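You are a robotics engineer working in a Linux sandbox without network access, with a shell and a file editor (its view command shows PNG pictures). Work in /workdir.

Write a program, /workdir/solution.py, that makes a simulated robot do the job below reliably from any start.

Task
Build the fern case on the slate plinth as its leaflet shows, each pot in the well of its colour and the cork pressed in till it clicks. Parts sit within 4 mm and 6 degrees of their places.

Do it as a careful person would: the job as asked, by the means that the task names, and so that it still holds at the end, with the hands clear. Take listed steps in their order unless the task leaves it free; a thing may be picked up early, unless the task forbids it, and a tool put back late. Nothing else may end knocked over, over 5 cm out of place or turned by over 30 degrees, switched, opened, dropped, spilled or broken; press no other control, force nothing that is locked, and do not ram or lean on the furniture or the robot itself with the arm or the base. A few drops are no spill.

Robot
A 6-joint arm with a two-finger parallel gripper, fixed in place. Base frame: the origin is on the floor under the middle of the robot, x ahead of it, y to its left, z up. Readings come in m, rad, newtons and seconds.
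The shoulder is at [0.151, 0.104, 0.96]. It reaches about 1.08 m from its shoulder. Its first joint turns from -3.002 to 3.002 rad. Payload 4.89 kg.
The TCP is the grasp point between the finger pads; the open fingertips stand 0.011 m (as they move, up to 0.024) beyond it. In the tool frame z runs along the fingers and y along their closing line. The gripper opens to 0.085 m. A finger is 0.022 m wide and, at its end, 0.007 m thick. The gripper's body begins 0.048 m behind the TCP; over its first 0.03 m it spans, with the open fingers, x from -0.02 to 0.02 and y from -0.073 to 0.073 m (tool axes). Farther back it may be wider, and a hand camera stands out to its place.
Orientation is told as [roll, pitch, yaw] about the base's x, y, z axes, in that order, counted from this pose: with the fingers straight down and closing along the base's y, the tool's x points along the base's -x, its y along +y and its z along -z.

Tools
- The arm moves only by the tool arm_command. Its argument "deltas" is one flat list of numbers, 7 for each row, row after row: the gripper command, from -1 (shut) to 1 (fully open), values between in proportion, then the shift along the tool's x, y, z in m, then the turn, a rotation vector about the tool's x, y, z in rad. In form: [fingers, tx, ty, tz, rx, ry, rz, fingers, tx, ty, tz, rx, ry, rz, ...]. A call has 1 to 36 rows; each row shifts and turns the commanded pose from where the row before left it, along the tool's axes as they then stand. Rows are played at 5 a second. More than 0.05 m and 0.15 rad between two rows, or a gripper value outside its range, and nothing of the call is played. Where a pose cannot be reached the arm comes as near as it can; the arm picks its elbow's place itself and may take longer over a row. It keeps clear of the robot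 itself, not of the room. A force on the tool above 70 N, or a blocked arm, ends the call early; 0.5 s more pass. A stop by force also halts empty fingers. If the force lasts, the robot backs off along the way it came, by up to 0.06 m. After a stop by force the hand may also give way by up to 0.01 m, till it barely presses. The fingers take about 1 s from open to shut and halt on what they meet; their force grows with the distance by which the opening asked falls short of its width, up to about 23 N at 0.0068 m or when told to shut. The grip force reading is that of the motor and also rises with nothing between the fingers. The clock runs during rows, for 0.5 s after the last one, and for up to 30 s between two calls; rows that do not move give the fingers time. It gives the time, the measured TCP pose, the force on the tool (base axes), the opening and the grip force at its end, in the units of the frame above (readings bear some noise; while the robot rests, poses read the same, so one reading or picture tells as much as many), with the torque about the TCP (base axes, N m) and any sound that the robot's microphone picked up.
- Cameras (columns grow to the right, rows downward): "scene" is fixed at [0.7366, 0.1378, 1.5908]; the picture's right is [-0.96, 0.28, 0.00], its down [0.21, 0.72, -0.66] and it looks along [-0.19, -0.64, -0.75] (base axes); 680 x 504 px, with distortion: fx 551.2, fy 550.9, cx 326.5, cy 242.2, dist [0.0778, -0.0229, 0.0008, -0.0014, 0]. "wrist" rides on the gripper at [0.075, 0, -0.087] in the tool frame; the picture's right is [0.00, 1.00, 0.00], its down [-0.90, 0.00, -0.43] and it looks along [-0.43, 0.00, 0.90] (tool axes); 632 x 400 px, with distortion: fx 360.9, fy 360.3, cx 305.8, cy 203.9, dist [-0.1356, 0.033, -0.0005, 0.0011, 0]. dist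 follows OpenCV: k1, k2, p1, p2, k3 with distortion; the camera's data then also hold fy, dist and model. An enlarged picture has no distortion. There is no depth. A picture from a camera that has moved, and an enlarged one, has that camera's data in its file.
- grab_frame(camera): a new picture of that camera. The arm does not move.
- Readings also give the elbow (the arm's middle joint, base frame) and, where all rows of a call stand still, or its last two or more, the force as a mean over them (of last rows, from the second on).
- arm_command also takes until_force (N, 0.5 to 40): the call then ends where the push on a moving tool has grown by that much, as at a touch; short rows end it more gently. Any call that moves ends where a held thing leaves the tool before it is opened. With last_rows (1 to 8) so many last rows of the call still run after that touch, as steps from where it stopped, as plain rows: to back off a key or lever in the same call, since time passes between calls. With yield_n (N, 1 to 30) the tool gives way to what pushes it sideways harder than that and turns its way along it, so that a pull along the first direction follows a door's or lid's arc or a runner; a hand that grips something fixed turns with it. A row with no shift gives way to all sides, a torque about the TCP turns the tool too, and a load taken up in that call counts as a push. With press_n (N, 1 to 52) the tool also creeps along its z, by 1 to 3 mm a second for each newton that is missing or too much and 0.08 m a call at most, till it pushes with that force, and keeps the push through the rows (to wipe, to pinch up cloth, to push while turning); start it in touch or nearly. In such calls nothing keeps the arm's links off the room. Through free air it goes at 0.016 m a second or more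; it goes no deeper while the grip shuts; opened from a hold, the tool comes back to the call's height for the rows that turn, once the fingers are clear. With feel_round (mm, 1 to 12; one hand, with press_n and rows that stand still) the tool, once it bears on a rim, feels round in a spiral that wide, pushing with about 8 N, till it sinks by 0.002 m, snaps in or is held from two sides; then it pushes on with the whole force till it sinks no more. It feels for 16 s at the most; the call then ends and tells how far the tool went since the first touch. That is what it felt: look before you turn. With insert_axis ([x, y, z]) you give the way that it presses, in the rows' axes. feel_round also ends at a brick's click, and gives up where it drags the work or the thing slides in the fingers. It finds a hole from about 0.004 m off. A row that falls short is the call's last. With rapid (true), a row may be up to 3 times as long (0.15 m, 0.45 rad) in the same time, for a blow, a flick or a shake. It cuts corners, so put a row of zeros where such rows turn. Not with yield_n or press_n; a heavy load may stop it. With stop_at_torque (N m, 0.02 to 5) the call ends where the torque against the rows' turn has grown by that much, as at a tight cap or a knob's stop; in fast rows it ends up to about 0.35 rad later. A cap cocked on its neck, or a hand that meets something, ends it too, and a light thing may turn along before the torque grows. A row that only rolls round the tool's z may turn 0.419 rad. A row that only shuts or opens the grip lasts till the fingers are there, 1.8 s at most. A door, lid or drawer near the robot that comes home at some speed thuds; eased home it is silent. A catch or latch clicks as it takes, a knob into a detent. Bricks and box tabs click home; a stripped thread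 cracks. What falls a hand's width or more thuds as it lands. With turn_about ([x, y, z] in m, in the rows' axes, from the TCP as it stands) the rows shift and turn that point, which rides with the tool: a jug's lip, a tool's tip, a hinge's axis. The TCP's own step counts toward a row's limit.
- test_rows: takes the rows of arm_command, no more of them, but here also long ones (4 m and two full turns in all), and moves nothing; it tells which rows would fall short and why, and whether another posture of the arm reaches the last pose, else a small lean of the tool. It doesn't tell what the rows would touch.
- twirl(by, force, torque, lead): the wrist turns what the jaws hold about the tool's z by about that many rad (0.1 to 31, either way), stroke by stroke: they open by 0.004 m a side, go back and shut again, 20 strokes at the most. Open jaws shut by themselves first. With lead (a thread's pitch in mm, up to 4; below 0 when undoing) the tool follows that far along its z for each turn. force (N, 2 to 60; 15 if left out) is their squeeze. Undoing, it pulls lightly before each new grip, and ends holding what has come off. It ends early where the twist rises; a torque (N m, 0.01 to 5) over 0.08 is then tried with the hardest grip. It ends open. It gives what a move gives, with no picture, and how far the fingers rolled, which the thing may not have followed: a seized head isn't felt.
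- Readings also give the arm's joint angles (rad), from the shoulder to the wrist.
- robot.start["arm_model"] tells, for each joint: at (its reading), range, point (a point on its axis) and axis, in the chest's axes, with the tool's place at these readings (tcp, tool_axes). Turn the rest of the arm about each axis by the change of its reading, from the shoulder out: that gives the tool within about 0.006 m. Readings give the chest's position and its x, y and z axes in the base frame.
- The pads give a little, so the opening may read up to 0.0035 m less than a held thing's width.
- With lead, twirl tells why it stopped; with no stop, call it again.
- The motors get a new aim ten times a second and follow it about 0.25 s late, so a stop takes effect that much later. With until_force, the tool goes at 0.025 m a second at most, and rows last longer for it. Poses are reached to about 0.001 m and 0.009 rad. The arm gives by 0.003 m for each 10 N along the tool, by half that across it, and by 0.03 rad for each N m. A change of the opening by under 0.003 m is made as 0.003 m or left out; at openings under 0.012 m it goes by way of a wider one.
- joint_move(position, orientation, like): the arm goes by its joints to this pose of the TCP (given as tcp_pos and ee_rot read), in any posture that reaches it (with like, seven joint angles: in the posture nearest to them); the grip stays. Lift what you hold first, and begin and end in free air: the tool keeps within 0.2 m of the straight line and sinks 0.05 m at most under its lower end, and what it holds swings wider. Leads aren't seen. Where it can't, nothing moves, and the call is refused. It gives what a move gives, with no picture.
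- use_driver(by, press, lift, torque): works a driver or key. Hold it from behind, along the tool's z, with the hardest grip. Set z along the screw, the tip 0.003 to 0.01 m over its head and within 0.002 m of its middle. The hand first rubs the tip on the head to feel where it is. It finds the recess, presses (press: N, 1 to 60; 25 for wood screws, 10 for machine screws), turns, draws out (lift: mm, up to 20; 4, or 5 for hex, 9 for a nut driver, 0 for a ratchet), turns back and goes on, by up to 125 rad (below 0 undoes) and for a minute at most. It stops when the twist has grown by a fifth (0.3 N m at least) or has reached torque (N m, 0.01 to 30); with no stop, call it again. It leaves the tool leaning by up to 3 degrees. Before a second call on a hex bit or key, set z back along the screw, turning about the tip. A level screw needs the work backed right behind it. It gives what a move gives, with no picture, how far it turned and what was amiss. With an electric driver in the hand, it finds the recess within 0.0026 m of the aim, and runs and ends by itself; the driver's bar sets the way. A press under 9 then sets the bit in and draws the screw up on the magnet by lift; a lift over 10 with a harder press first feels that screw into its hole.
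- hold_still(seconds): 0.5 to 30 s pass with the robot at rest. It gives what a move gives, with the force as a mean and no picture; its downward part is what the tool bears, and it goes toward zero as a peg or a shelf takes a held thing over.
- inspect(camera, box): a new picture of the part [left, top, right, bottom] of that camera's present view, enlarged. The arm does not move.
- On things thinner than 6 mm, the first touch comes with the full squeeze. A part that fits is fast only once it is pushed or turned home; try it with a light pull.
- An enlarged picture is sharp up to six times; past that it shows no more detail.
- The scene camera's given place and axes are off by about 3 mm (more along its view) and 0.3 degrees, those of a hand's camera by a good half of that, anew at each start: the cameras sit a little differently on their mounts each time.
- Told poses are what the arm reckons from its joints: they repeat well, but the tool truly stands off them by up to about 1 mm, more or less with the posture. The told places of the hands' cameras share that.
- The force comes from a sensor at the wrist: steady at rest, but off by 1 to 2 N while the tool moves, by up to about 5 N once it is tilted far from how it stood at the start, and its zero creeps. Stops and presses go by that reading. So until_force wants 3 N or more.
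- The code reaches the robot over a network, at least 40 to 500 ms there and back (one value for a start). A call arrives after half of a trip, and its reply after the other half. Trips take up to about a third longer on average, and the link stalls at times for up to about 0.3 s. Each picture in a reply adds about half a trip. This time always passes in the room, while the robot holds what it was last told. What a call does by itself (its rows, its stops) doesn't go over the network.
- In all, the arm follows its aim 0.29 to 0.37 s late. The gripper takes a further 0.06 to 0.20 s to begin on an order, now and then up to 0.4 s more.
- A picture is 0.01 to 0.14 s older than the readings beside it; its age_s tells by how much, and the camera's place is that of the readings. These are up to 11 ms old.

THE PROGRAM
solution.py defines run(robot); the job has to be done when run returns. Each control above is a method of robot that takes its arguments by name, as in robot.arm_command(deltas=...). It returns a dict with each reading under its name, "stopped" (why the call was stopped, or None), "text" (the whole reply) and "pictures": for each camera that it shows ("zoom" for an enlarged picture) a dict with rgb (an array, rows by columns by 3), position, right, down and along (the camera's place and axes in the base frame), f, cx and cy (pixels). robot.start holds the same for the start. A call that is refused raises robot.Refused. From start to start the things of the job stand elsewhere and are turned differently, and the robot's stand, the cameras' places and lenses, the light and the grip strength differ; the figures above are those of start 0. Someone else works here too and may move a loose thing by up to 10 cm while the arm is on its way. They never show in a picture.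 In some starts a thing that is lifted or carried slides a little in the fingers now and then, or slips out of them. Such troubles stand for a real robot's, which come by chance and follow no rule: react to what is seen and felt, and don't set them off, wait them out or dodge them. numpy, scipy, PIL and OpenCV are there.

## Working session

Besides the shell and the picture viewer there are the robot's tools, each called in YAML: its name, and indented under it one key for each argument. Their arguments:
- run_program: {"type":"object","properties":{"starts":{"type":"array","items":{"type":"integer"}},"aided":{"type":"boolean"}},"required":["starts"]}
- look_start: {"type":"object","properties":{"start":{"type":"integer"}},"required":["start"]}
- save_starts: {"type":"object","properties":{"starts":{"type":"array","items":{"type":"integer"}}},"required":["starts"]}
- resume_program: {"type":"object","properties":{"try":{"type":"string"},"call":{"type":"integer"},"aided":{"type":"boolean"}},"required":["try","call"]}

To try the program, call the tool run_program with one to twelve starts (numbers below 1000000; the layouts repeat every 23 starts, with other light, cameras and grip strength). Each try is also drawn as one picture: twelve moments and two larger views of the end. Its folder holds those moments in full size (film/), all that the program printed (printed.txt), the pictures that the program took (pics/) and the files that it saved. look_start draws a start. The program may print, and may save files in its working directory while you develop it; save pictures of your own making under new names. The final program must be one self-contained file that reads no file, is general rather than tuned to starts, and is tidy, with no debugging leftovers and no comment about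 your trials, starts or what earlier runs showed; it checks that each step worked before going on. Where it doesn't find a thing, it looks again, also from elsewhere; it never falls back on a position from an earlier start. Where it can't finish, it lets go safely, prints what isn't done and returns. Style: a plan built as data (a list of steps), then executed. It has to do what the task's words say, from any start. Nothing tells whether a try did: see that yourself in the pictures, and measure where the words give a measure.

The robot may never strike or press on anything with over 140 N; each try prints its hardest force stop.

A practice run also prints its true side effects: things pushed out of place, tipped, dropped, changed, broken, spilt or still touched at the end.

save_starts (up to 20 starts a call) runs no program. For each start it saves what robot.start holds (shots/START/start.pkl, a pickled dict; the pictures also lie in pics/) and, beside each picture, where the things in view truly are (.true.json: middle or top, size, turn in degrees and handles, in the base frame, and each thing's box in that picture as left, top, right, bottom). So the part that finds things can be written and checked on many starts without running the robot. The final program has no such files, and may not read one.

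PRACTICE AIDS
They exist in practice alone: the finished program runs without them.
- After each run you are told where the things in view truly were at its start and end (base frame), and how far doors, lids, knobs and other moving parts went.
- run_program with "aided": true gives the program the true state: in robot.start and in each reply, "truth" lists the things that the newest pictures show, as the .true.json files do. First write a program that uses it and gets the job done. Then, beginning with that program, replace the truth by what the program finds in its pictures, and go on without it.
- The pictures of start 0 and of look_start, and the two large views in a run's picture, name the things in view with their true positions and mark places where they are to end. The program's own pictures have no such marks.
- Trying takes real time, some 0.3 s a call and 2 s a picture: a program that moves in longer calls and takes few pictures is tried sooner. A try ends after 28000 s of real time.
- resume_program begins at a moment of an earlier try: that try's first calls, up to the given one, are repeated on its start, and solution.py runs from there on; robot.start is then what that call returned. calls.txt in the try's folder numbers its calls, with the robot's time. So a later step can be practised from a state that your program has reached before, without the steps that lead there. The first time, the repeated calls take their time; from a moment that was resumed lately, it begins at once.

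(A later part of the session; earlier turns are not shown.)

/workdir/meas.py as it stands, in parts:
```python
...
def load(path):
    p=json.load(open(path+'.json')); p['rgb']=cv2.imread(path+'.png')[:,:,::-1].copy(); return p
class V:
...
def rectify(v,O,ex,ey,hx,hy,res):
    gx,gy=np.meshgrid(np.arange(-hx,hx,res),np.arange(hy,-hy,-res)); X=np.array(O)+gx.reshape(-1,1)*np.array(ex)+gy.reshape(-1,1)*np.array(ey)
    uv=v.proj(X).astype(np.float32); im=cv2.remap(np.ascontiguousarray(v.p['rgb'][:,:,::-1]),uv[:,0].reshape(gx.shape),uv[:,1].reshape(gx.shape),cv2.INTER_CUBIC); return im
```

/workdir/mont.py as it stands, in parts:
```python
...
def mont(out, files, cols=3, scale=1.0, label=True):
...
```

```bash
cd /workdir; cat meas.py; cat mont.py; cat devlib.py
```

```text
import numpy as np, cv2, json
from scipy.spatial.transform import Rotation as Rot
from scipy.optimize import least_squares
from scipy.ndimage import map_coordinates, gaussian_filter1d
def load(path):
    p=json.load(open(path+'.json')); p['rgb']=cv2.imread(path+'.png')[:,:,::-1].copy(); return p
class V:
    def __init__(s,p,cal=np.zeros(6)):
        s.p=p; s.img=p['rgb'].astype(np.float32); s.set(cal)
    def set(s,cal):
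        p=s.p; A=np.array([p['right'],p['down'],p['along']],float); u,_,vt=np.linalg.svd(A); A=u@vt
        s.C=np.array(p['position'])+A.T@cal[:3]; s.A=Rot.from_rotvec(cal[3:]).as_matrix()@A; return s
    def proj(s,X):
        p=s.p; Y=(np.atleast_2d(X)-s.C)@s.A.T; x=Y[:,0]/Y[:,2]; y=Y[:,1]/Y[:,2]
        if 'dist' in p:
            k1,k2,p1,p2,k3=p['dist']; r2=x*x+y*y; d=1+k1*r2+k2*r2*r2+k3*r2**3
            x,y=x*d+2*p1*x*y+p2*(r2+2*x*x), y*d+p1*(r2+2*y*y)+2*p2*x*y
        return np.c_[p['f']*x+p['cx'],p.get('fy',p['f'])*y+p['cy']]
    def ray(s,u,v):
        p=s.p; d=s.A.T@np.array([(u-p['cx'])/p['f'],(v-p['cy'])/p.get('fy',p['f']),1]); return d/np.linalg.norm(d)
    def onz(s,u,v,z):
        d=s.ray(u,v); return s.C+d*(z-s.C[2])/d[2]
    def onplane(s,u,v,P,n):
        d=s.ray(u,v); return s.C+d*((np.array(P)-s.C)@n)/(d@n)
    def edges(s,X,T,rng):
        uv=s.proj(X); t=s.proj(X+1e-4*T)-uv; t/=np.linalg.norm(t,axis=1)[:,None]; n=np.c_[-t[:,1],t[:,0]]
        o=np.arange(-rng-2,rng+2.01,0.5); P=uv[:,None,None]+o[None,:,None,None]*n[:,None,None]+np.array([-2,-1,0,1,2.])[None,None,:,None]*t[:,None,None]
        pr=np.stack([map_coordinates(s.img[...,c],[P[...,1],P[...,0]],order=1,mode='nearest') for c in range(3)],-1).mean(2)
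        g=np.linalg.norm(gaussian_filter1d(pr,1.6,axis=1,order=1,mode='nearest'),axis=2)*2
        k=np.argmax(g[:,4:-4],1)+4; i=np.arange(len(k)); a,b,c=g[i,k-1],g[i,k],g[i,k+1]
        d=o[k]+0.5*np.clip(0.5*(a-c)/np.minimum(a-2*b+c,-1e-6),-1,1)
        H,W=s.img.shape[:2]; ok=(b>=a)&(b>=c)&(b>2)&(uv[:,0]>3)&(uv[:,1]>3)&(uv[:,0]<W-4)&(uv[:,1]<H-4)
        return uv+d[:,None]*n,n,ok
def seg(a,b,n=20,m=0.08):
    a=np.array(a,float);b=np.array(b,float); t=np.linspace(m,1-m,n)[:,None]; return a+(b-a)*t,np.tile((b-a)/np.linalg.norm(b-a),(n,1))
def rect(cx,cy,hx,hy,z,n=20,m=0.08):
    c=[(cx-hx,cy-hy,z),(cx+hx,cy-hy,z),(cx+hx,cy+hy,z),(cx-hx,cy+hy,z)]; return cat([seg(c[i],c[(i+1)%4],n,m) for i in range(4)])
def circ(cx,cy,r,z,n=40):
    a=np.arange(n)*2*np.pi/n; return np.c_[cx+r*np.cos(a),cy+r*np.sin(a),z+0*a],np.c_[-np.sin(a),np.cos(a),0*a]
def cat(l): return np.vstack([x[0] for x in l]),np.vstack([x[1] for x in l])
def place(m,x,y,z,yaw):
    R=Rot.from_euler('z',yaw).as_matrix(); return m[0]@R.T+[x,y,z],m[1]@R.T
def fit(fn,x0,views,rngs,sig=None):
    x=np.array(x0,float)
    for rng in rngs:
        obs=[v.edges(*fn(x,v),rng) for v in views]
        def res(y):
            r=[]
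            for v,(q,n,ok) in zip(views,obs):
                X,T=fn(y,v); r.append((((v.proj(X)-q)*n).sum(1))[ok])
            if sig is not None: r.append((y-x0)/sig*0.3)
            return np.concatenate(r)
        s=least_squares(res,x,loss='cauchy',f_scale=max(0.3,rng/6),x_scale=1e-3); x=s.x
    print('n',len(s.fun),'med',np.median(abs(s.fun)).round(3))
    return x
def draw(v,X,scale=2):
    im=cv2.resize(v.p['rgb'][:,:,::-1],None,fx=scale,fy=scale,interpolation=cv2.INTER_CUBIC)
    for u in v.proj(X): cv2.circle(im,(int(round((u[0]+.5)*scale-.5)),int(round((u[1]+.5)*scale-.5))),1,(0,255,0),-1)
    return im
def rectify(v,O,ex,ey,hx,hy,res):
    gx,gy=np.meshgrid(np.arange(-hx,hx,res),np.arange(hy,-hy,-res)); X=np.array(O)+gx.reshape(-1,1)*np.array(ex)+gy.reshape(-1,1)*np.array(ey)
    uv=v.proj(X).astype(np.float32); im=cv2.remap(np.ascontiguousarray(v.p['rgb'][:,:,::-1]),uv[:,0].reshape(gx.shape),uv[:,1].reshape(gx.shape),cv2.INTER_CUBIC); return im
import sys, cv2, numpy as np
def mont(out, files, cols=3, scale=1.0, label=True):
    ims=[cv2.imread(f) if isinstance(f,str) else f for f in files]
    if scale!=1: ims=[cv2.resize(i,None,fx=scale,fy=scale,interpolation=cv2.INTER_AREA if scale<1 else cv2.INTER_CUBIC) for i in ims]
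    h=max(i.shape[0] for i in ims); w=max(i.shape[1] for i in ims)
    rows=(len(ims)+cols-1)//cols
    M=np.zeros((rows*h,cols*w,3),np.uint8)
    for k,i in enumerate(ims):
        r,c=divmod(k,cols); M[r*h:r*h+i.shape[0],c*w:c*w+i.shape[1]]=i
        if label and isinstance(files[k],str): cv2.putText(M,files[k].split('/')[-1][:-4],(c*w+4,r*h+14),0,0.5,(0,255,255),1)
    cv2.imwrite(out,M)
if __name__=='__main__':
    mont(sys.argv[1], sys.argv[4:], int(sys.argv[2]), float(sys.argv[3]))
import numpy as np, math, time
from scipy.spatial.transform import Rotation as Rot
R0=np.diag([-1.,1.,-1.])
def rot_of(rpy): return Rot.from_euler('xyz',rpy).as_matrix()@R0
def rpy_of(R): return Rot.from_matrix(R@R0).as_euler('xyz')
def down(yaw,pitch=0.): return rot_of([0,pitch,yaw])
class Arm:
    def __init__(s,robot):
        s.r=robot; s.last=robot.start; s.p=np.array(s.last['tcp_pos']); s.R=rot_of(s.last['ee_rot']); s.g=1. if s.last['grip_width']>0.08 else -1.
    def rows(s,p,R,step=0.04,turn=0.13,g=None):
        g=s.g if g is None else g
        d=np.array(p)-s.p; w=Rot.from_matrix(s.R.T@R).as_rotvec()
        n=max(1,int(math.ceil(max(np.linalg.norm(d)/step,np.linalg.norm(w)/turn))))
        out=[]; Rk=s.R
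        for i in range(n):
            out.append([g,*(Rk.T@d/n),*(w/n)]); Rk=Rk@Rot.from_rotvec(w/n).as_matrix()
        s.p=np.array(p,float); s.R=R; s.g=g
        return out
    def play(s,rows,**k):
        for i in range(0,len(rows),36):
            t=time.time()
            r=s.r.arm_command(deltas=[float(x) for row in rows[i:i+36] for x in row],**k)
            s.last=r
            print('cmd',np.round(s.p,4),np.round(rpy_of(s.R),3),'->',r['tcp_pos'],r['ee_rot'],'F',r['force'],'T',r['ft_torque'],'w',r['grip_width'],r['grip_force'],r['stopped'],'pics',list(r.get('pictures',{})),'t',r['t'],'real %.1f'%(time.time()-t))
        return r
    def go(s,p,R=None,g=None,step=0.04,**k):
        return s.play(s.rows(p,s.R if R is None else R,g=g,step=step),**k)
    def grip(s,w):
        s.g=-1. if w<=0 else 2*w/0.085-1
        return s.play([[s.g,0,0,0,0,0,0]])
    def sync(s):
        s.p=np.array(s.last['tcp_pos']); s.R=rot_of(s.last['ee_rot'])
    def view(s,target,yaw,dist,pitch=0.):
        R=down(yaw,pitch); cam=np.array(target)-R@np.array([-0.43,0,0.9028])*dist
        return cam-R@np.array([0.075,0,-0.087]),R
def project(p,X):
    X=np.atleast_2d(X)-np.array(p['position']); z=X@np.array(p['along']); x=X@np.array(p['right'])/z; y=X@np.array(p['down'])/z
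    if 'dist' in p:
        k1,k2,p1,p2,k3=p['dist']; r2=x*x+y*y; d=1+k1*r2+k2*r2*r2+k3*r2**3
        x,y=x*d+2*p1*x*y+p2*(r2+2*x*x), y*d+p1*(r2+2*y*y)+2*p2*x*y
    return np.c_[p['f']*x+p['cx'],p.get('fy',p['f'])*y+p['cy']]
def wristcam(a):
    w=dict(a.r.start['pictures']['wrist']); p=np.array(a.last['tcp_pos']); R=rot_of(a.last['ee_rot'])
    w['position']=p+R@[0.075,0,-0.087]; w['right']=R@[0,1,0]; w['down']=R@[-0.9028,0,-0.43]; w['along']=R@[-0.43,0,0.9028]
    return w
def zoom(a,cam,X,r):
    p=wristcam(a) if cam=='wrist' else a.r.start['pictures']['scene']
    u,v=project(p,X)[0]; h=r*p['f']/((np.array(X)-p['position'])@p['along'])
    H,W=p['rgb'].shape[:2]; w=h*W/H
    b=[int(max(0,u-w)),int(max(0,v-h)),int(min(W,u+w)),int(min(H,v+h))]
    try: return a.r.inspect(camera=cam,box=b)
    except Exception as e: print('zoom refused',b,e)
def truth(robot,name): return [t for t in robot.start['truth'] if t['name']==name]
```

```bash
cd /workdir; ls runs/007_start0/pics; python3 - <<'E'
import pickle,numpy as np
d=pickle.load(open('runs/007_start0/survey.pkl','rb'))
for t in d['truth']: print({k:v for k,v in t.items() if k!='boxes'})
print(d['start'].keys())
print({k:v for k,v in d['start']['pictures']['wrist'].items() if k!='rgb'})
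print(d['start']['arm_model'])
from mont import mont
for s in (0,5):
    d=pickle.load(open(f'runs/007_start{s}/survey.pkl','rb'))
    mont(f'tmp/s{s}.png',[np.ascontiguousarray(x[1]['rgb'][:,:,::-1]) for x in d['data']][:9],3)
E
```

```text
000_scene.json
000_scene.png
000_wrist.json
000_wrist.png
003_wrist.json
003_wrist.png
007_wrist.json
007_wrist.png
011_wrist.json
011_wrist.png
012_scene.json
012_scene.png
013_zoom.json
013_zoom.png
017_zoom.json
017_zoom.png
021_zoom.json
021_zoom.png
025_zoom.json
025_zoom.png
029_zoom.json
029_zoom.png
033_zoom.json
033_zoom.png
{'name': 'slate plinth', 'centre': [0.641, -0.497, 0.755], 'size': [0.16, 0.16, 0.031], 'yaw': 73.0, 'tilt': 0, 'foot_top_z': [0.74, 0.771]}
{'name': 'fern pot', 'centre': [0.314, -0.705, 0.778], 'size': [0.037, 0.037, 0.076], 'yaw': -166.0, 'tilt': 0, 'foot_top_z': [0.74, 0.816]}
{'name': 'nerve plant pot', 'centre': [0.223, -0.572, 0.778], 'size': [0.037, 0.037, 0.076], 'yaw': 168.0, 'tilt': 0, 'foot_top_z': [0.74, 0.816]}
{'name': 'moss pot', 'centre': [0.384, -0.801, 0.769], 'size': [0.037, 0.037, 0.058], 'yaw': 151.0, 'tilt': 0, 'foot_top_z': [0.74, 0.798]}
{'name': 'corner post', 'centre': [0.704, -0.194, 0.819], 'size': [0.018, 0.018, 0.14], 'yaw': -58.0, 'tilt': 0, 'foot_top_z': [0.748, 0.889]}
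{'name': 'corner post', 'centre': [0.662, -0.22, 0.819], 'size': [0.018, 0.018, 0.14], 'yaw': -148.0, 'tilt': 0, 'foot_top_z': [0.748, 0.889]}
{'name': 'corner post', 'centre': [0.619, -0.247, 0.819], 'size': [0.018, 0.018, 0.14], 'yaw': -148.0, 'tilt': 0, 'foot_top_z': [0.748, 0.889]}
{'name': 'corner post', 'centre': [0.577, -0.273, 0.819], 'size': [0.018, 0.018, 0.14], 'yaw': 122.0, 'tilt': 0, 'foot_top_z': [0.748, 0.889]}
{'name': 'clear pane', 'centre': [0.835, -0.252, 0.803], 'size': [0.11, 0.003, 0.11], 'yaw': -49.0, 'tilt': 0, 'foot_top_z': [0.748, 0.858]}
{'name': 'clear pane', 'centre': [0.802, -0.281, 0.803], 'size': [0.11, 0.003, 0.11], 'yaw': -49.0, 'tilt': 0, 'foot_top_z': [0.748, 0.858]}
{'name': 'clear pane', 'centre': [0.769, -0.311, 0.803], 'size': [0.11, 0.003, 0.11], 'yaw': -49.0, 'tilt': 0, 'foot_top_z': [0.748, 0.858]}
{'name': 'clear pane', 'centre': [0.736, -0.34, 0.803], 'size': [0.11, 0.003, 0.11], 'yaw': -49.0, 'tilt': 0, 'foot_top_z': [0.748, 0.858]}
{'name': 'oak frame', 'centre': [0.385, -0.539, 0.748], 'size': [0.142, 0.142, 0.016], 'yaw': -136.0, 'tilt': 0, 'foot_top_z': [0.74, 0.756]}
{'name': 'glazed roof', 'centre': [0.516, -0.716, 0.78], 'size': [0.144, 0.144, 0.08], 'yaw': -150.0, 'tilt': 0, 'foot_top_z': [0.74, 0.82]}
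{'name': 'vent cork', 'centre': [0.352, -0.875, 0.753], 'size': [0.026, 0.026, 0.026], 'yaw': -35.0, 'tilt': 0, 'foot_top_z': [0.74, 0.765]}
{'name': 'post holder', 'centre': [0.641, -0.233, 0.753], 'size': [0.2, 0.056, 0.026], 'yaw': -148.0, 'tilt': 0, 'foot_top_z': [0.74, 0.766]}
dict_keys(['stopped', 'text', 't', 'tcp_pos', 'ee_rot', 'force', 'ft_torque', 'grip_width', 'grip_force', 'joint angles', 'elbow', 'chest position', 'chest axes', 'truth', 'pictures', 'arm_model'])
{'position': array([ 0.3765, -0.1654,  1.081 ]), 'right': array([ 9.0e-04,  1.0e+00, -1.2e-03]), 'down': array([ 9.033e-01, -3.000e-04,  4.290e-01]), 'along': array([ 0.429 , -0.0015, -0.9033]), 'f': 360.9, 'cx': 305.8, 'cy': 203.9, 'fy': 360.3, 'dist': array([-0.1356,  0.033 , -0.0005,  0.0011,  0.    ]), 'model': 'radial', 'age_s': 0.042}
{'at': [-0.72169, -0.14731, 0.0, 2.09614, 1.94883, 1.57149, -0.72187], 'range': [[-2.96706, 2.96706], [-1.65806, 1.95477], [0.0, 0.0], [0.03491, 2.86234], [-1.15192, 4.76475], [-2.96706, 2.96706], [-3.05433, 3.05433]], 'point': [[0.06, 0.0, 0.0], [0.1512, 0.1036, 0.0], [0.1512, 0.1036, 0.0], [0.0178, 0.0465, 0.4204], [0.2913, -0.1942, 0.2757], [0.3752, -0.0989, 0.2757], [0.4502, -0.165, 0.1757]], 'axis': [[0.0, 0.0, 1.0], [0.6607, 0.7507, 0.0], [0.0, 0.0, 0.0], [0.6607, 0.7507, 0.0], [-0.6607, -0.7507, 0.0], [-0.7507, 0.6607, -0.0001], [-0.0004, -0.0006, -1.0]], 'slides': [False, False, False, False, False, False, False], 'tcp': [0.4502, -0.1651, 0.0337], 'tool_axes': [[-1.0, -0.0001, 0.0004], [-0.0001, 1.0, -0.0006], [-0.0004, -0.0006, -1.0]]}
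```

View /workdir/tmp/s0.png

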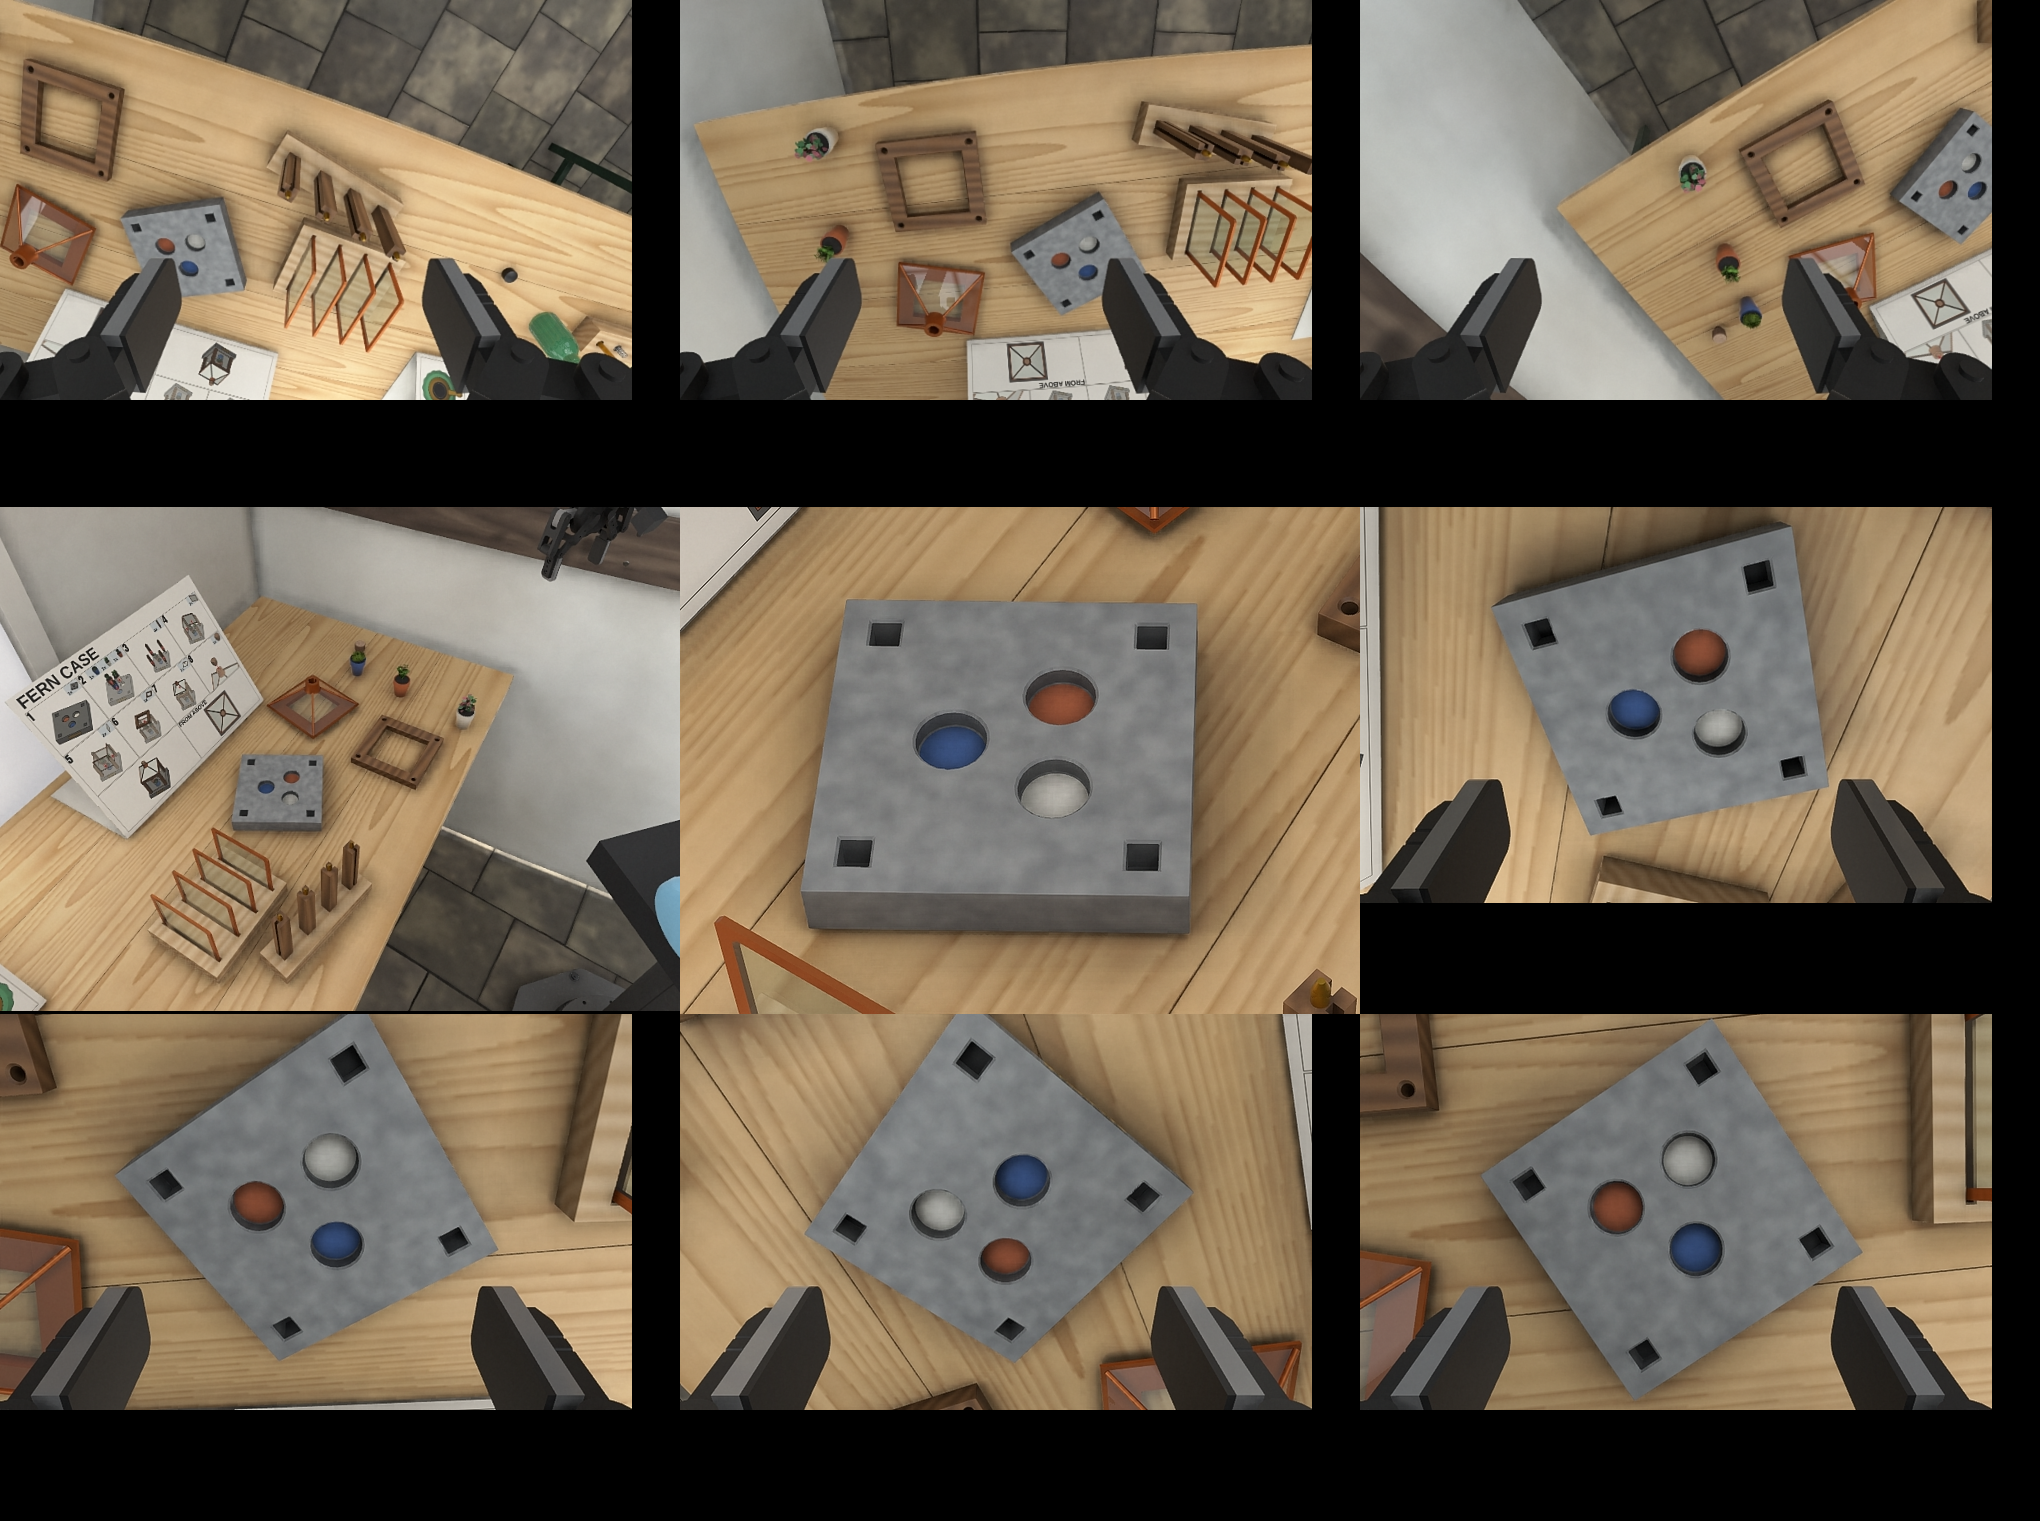

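```bash
cd /workdir; python3 - <<'E'
import pickle,numpy as np
from mont import mont
ims=[]
for s in range(12):
    d=pickle.load(open(f'runs/007_start{s}/survey.pkl','rb'))
    ims.append(np.ascontiguousarray(d['data'][3][1]['rgb'][:,:,::-1]))
mont('tmp/scenes.png',ims,3)
E
```

```text
(no output)
```

View /workdir/tmp/scenes.png

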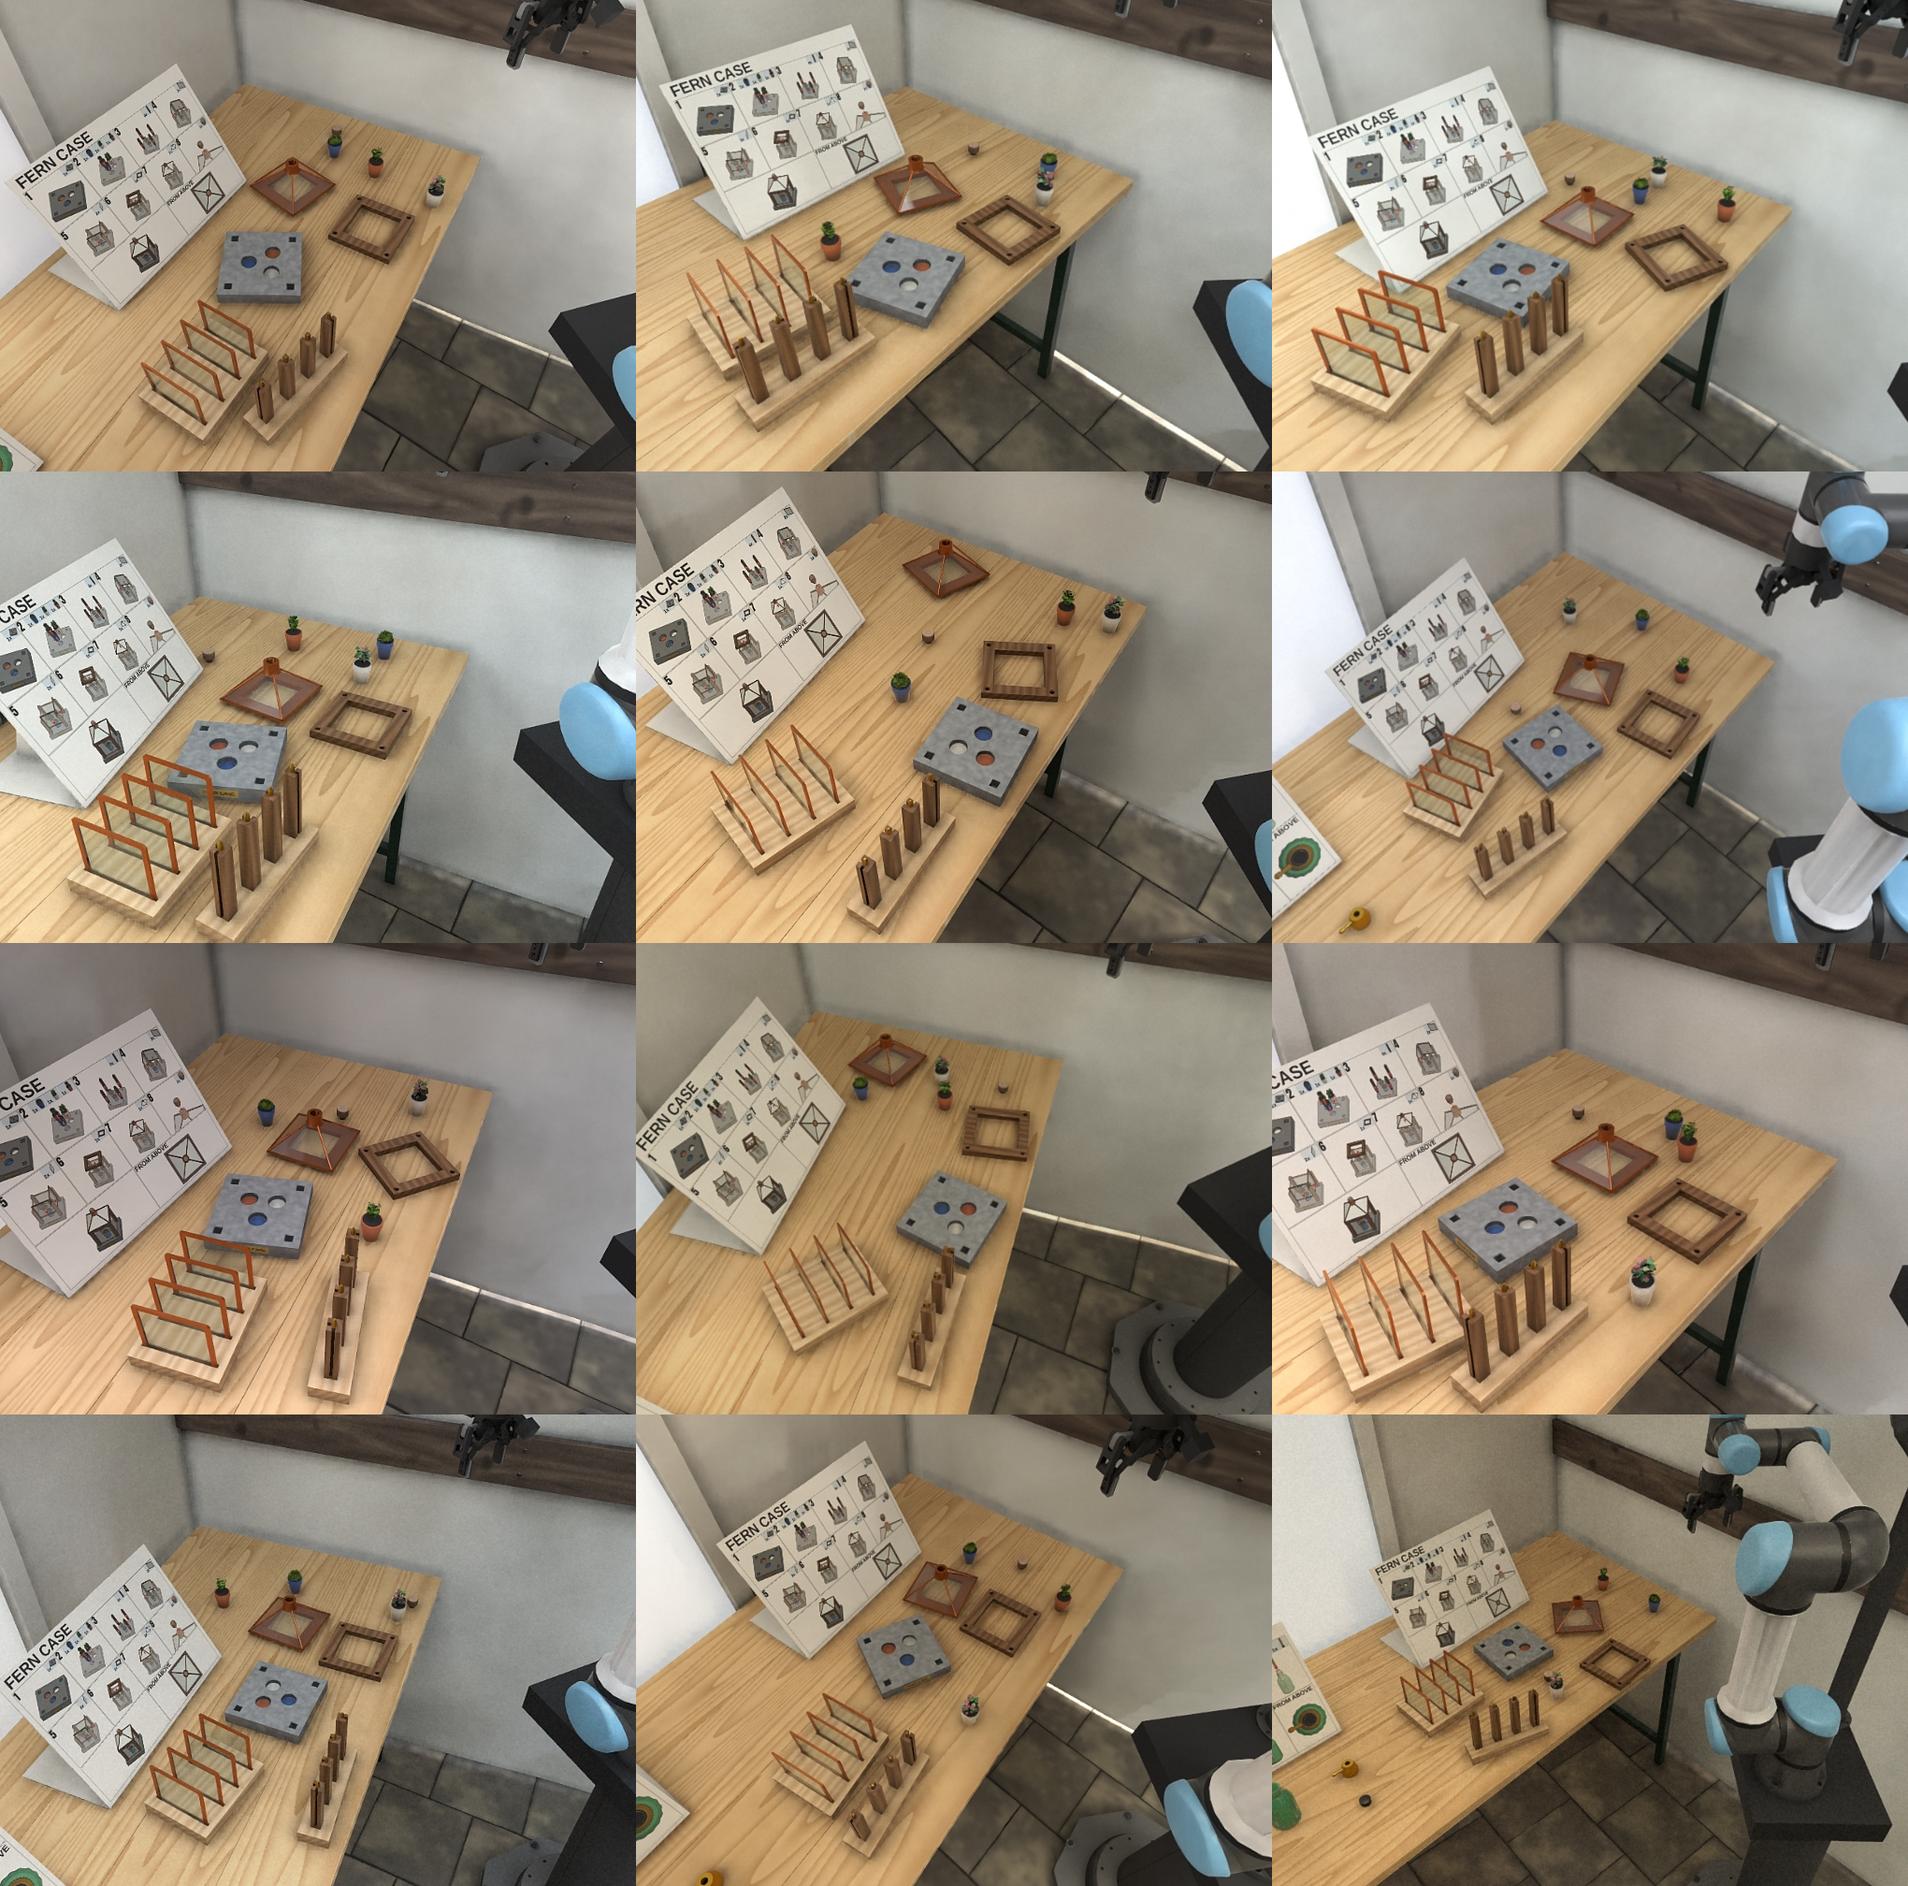

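```bash
cd /workdir; ls runs/004_start0/pics/*.png | xargs -n1 basename | tr '\n' ' '; echo; ls runs/005_start0/pics/*.png | xargs -n1 basename | tr '\n' ' '; python3 mont.py tmp/m4.png 5 0.62 $(ls runs/004_start0/pics/*zoom.png)
```

```text
000_scene.png 000_wrist.png 007_zoom.png 008_zoom.png 009_zoom.png 016_zoom.png 017_zoom.png 018_zoom.png 024_zoom.png 025_zoom.png 026_zoom.png 033_zoom.png 034_zoom.png 035_zoom.png 043_zoom.png 044_zoom.png 050_zoom.png 056_zoom.png 062_zoom.png 068_zoom.png 074_zoom.png 080_zoom.png 086_zoom.png 092_zoom.png 093_zoom.png 099_zoom.png 100_zoom.png 106_zoom.png 112_zoom.png 118_zoom.png 124_zoom.png 130_zoom.png 136_zoom.png 141_zoom.png 147_zoom.png 
000_scene.png 000_wrist.png 005_zoom.png 006_wrist.png 008_zoom.png 009_wrist.png 012_zoom.png 013_wrist.png 015_zoom.png 016_wrist.png 025_wrist.png 029_wrist.png 030_zoom.png 033_zoom.png 034_zoom.png 036_zoom.png 038_zoom.png 040_zoom.png 042_zoom.png 045_zoom.png 047_zoom.png 049_zoom.png 052_zoom.png 054_zoom.png 056_zoom.png 058_zoom.png 061_zoom.png 063_zoom.png 078_wrist.png 086_wrist.png 087_zoom.png 088_zoom.png 090_zoom.png 093_zoom.png 106_wrist.png 113_wrist.png 114_zoom.png 119_scene.png 122_wrist.png 130_wrist.png 135_zoom.png 136_wrist.png 
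```

View /workdir/tmp/m4.png

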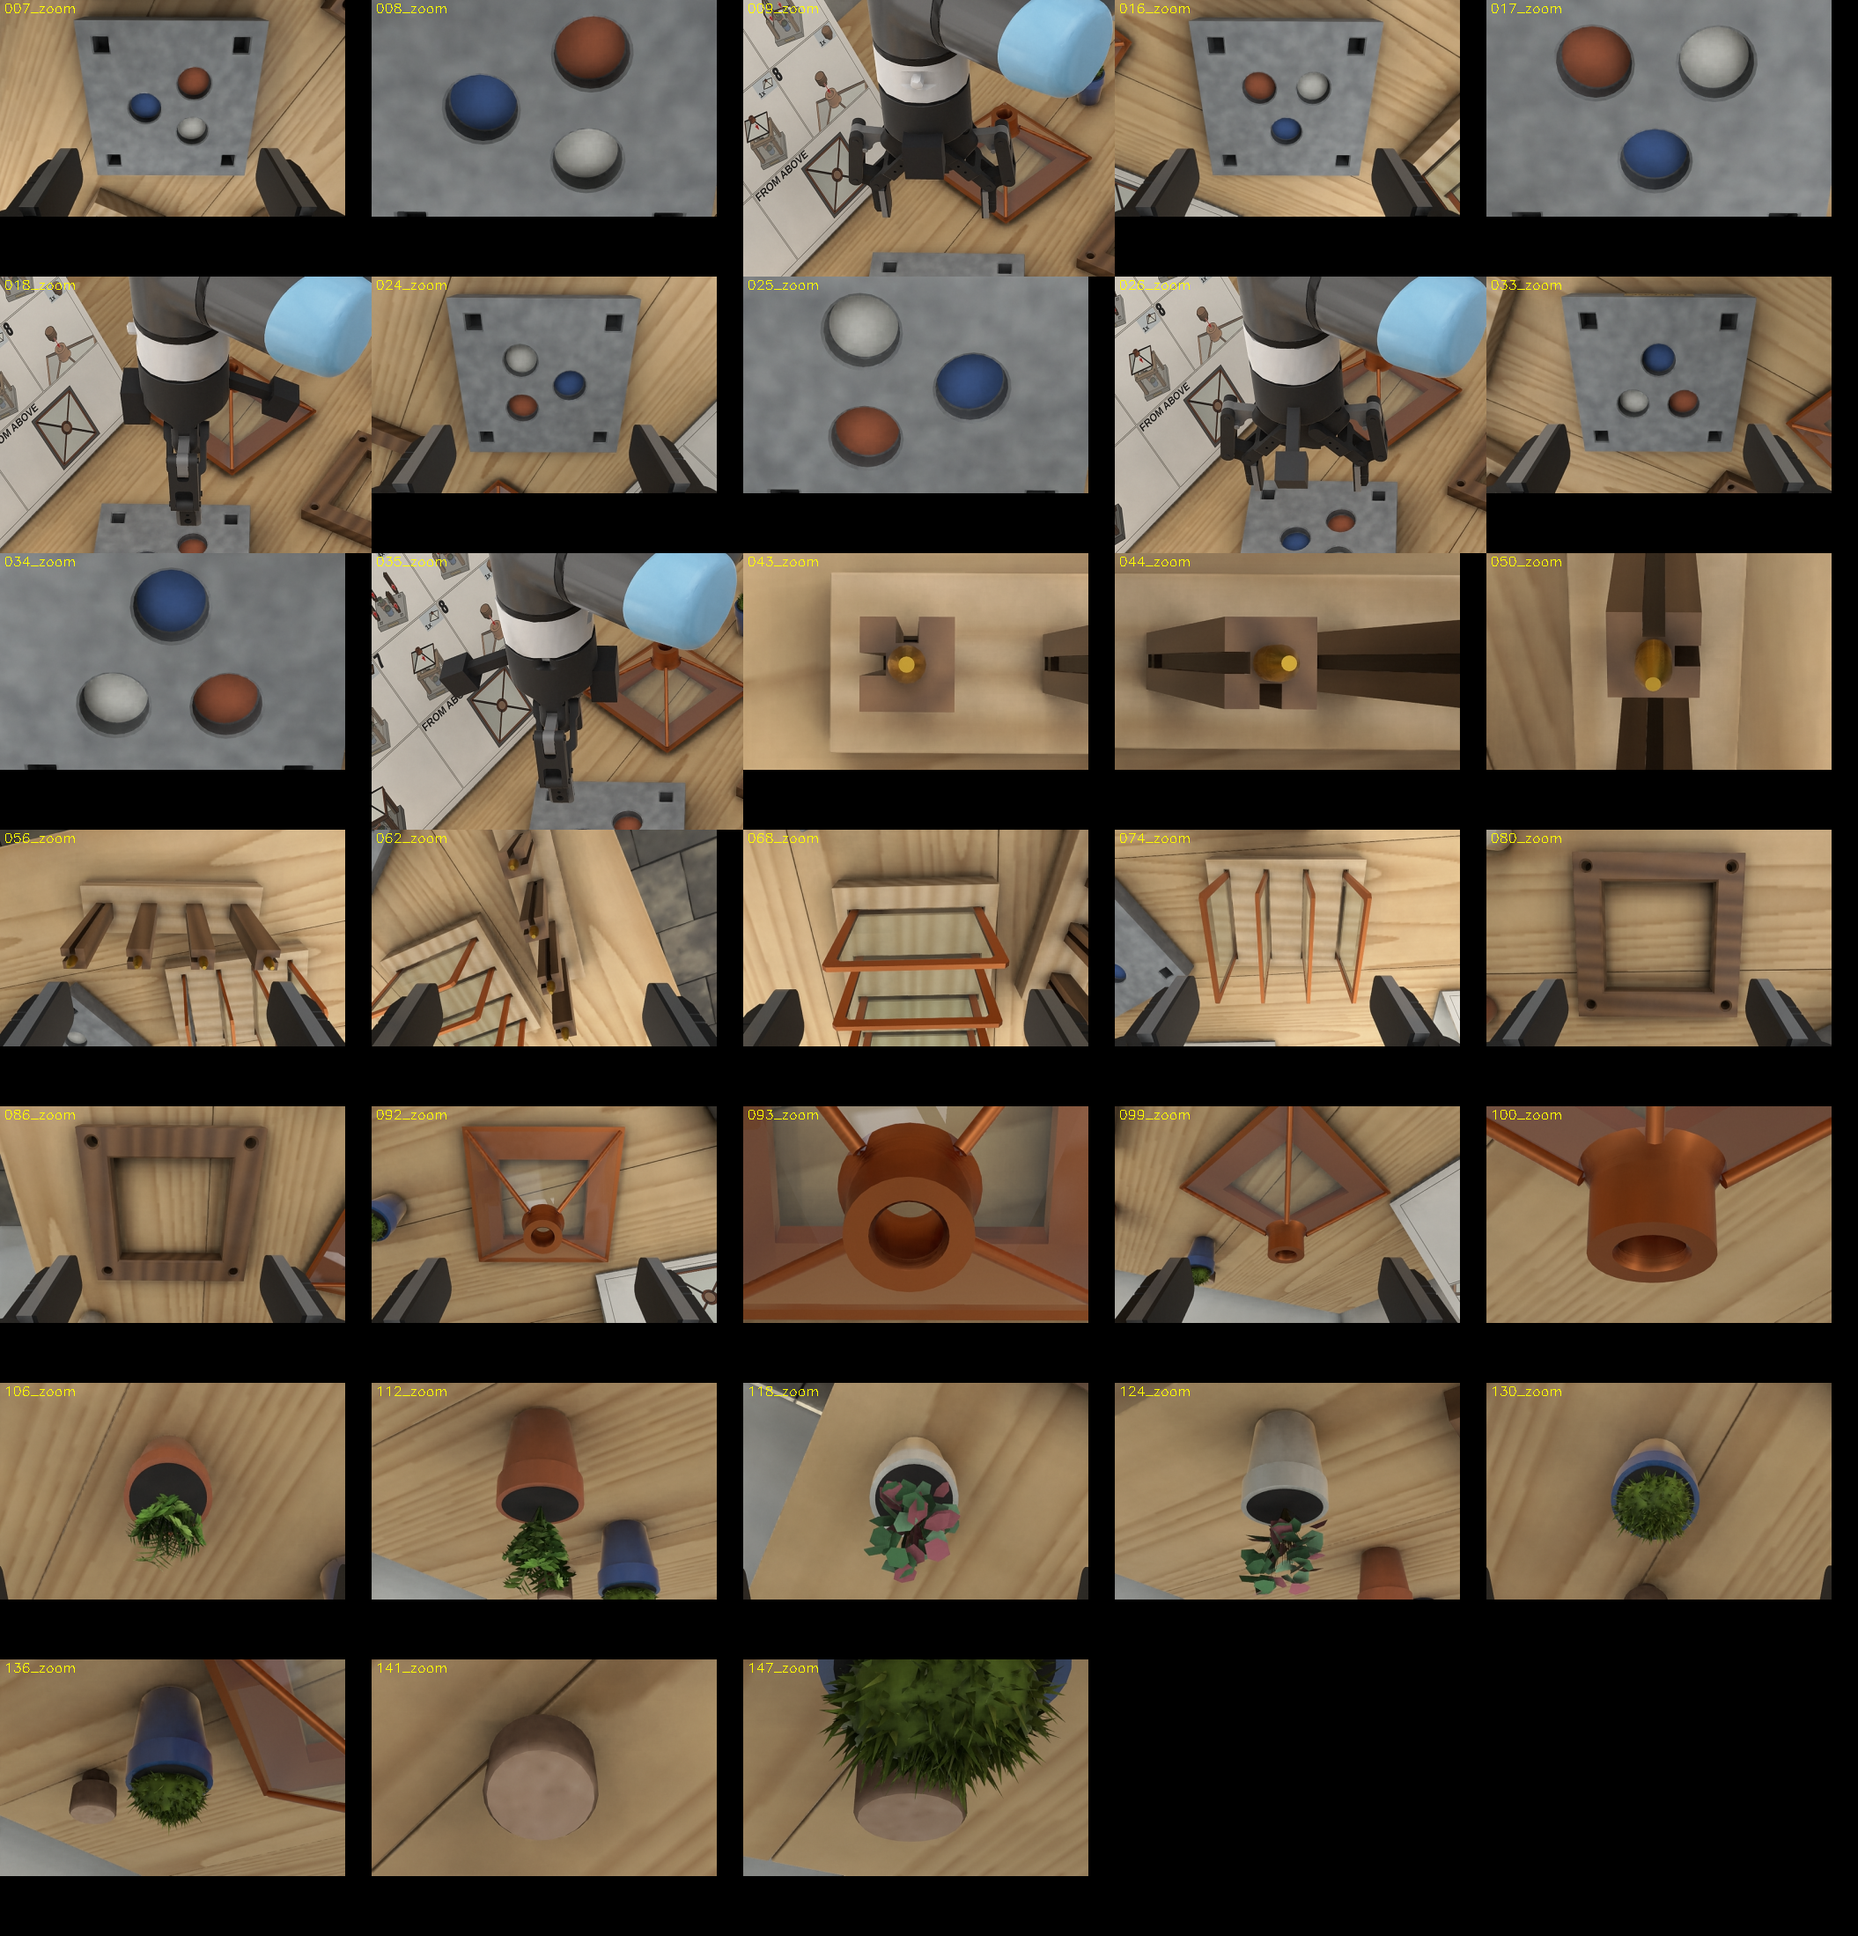

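```bash
cd /workdir; python3 - <<'E'
import pickle,numpy as np,cv2,math
from meas import *
from mont import mont
ims=[]
for s in range(12):
    d=pickle.load(open(f'runs/007_start{s}/survey.pkl','rb'))
    v=V(d['data'][3][1])
    res=0.003
    im=rectify(v,(0.55,-0.6,0.74),(1,0,0),(0,1,0),0.7,0.7,res)
    def px(p): return (int((p[0]-0.55+0.7)/res),int((0.7-(p[1]+0.6))/res))
    cv2.circle(im,px((0.06,0)),5,(0,0,255),-1)
    for t in d['truth']:
        if 'pot' in t['name'] or 'cork' in t['name']:
            c=np.array(t['centre'][:2])-[0.06,0]; r=np.linalg.norm(c); b=math.atan2(c[1],c[0])-math.asin(.134/r)
            side=np.array([-math.sin(b),math.cos(b)]); out=np.array([math.cos(b),math.sin(b)])
            w=np.array(t['centre'][:2])-0.1*out-0.19*side
            cv2.line(im,px(t['centre']),px(w+0.19*side),(0,255,0),1); cv2.line(im,px(w+0.19*side),px(w),(0,255,0),2)
    ims.append(im)
mont('tmp/top.png',ims,4)
E
```

```text
(no output)
```

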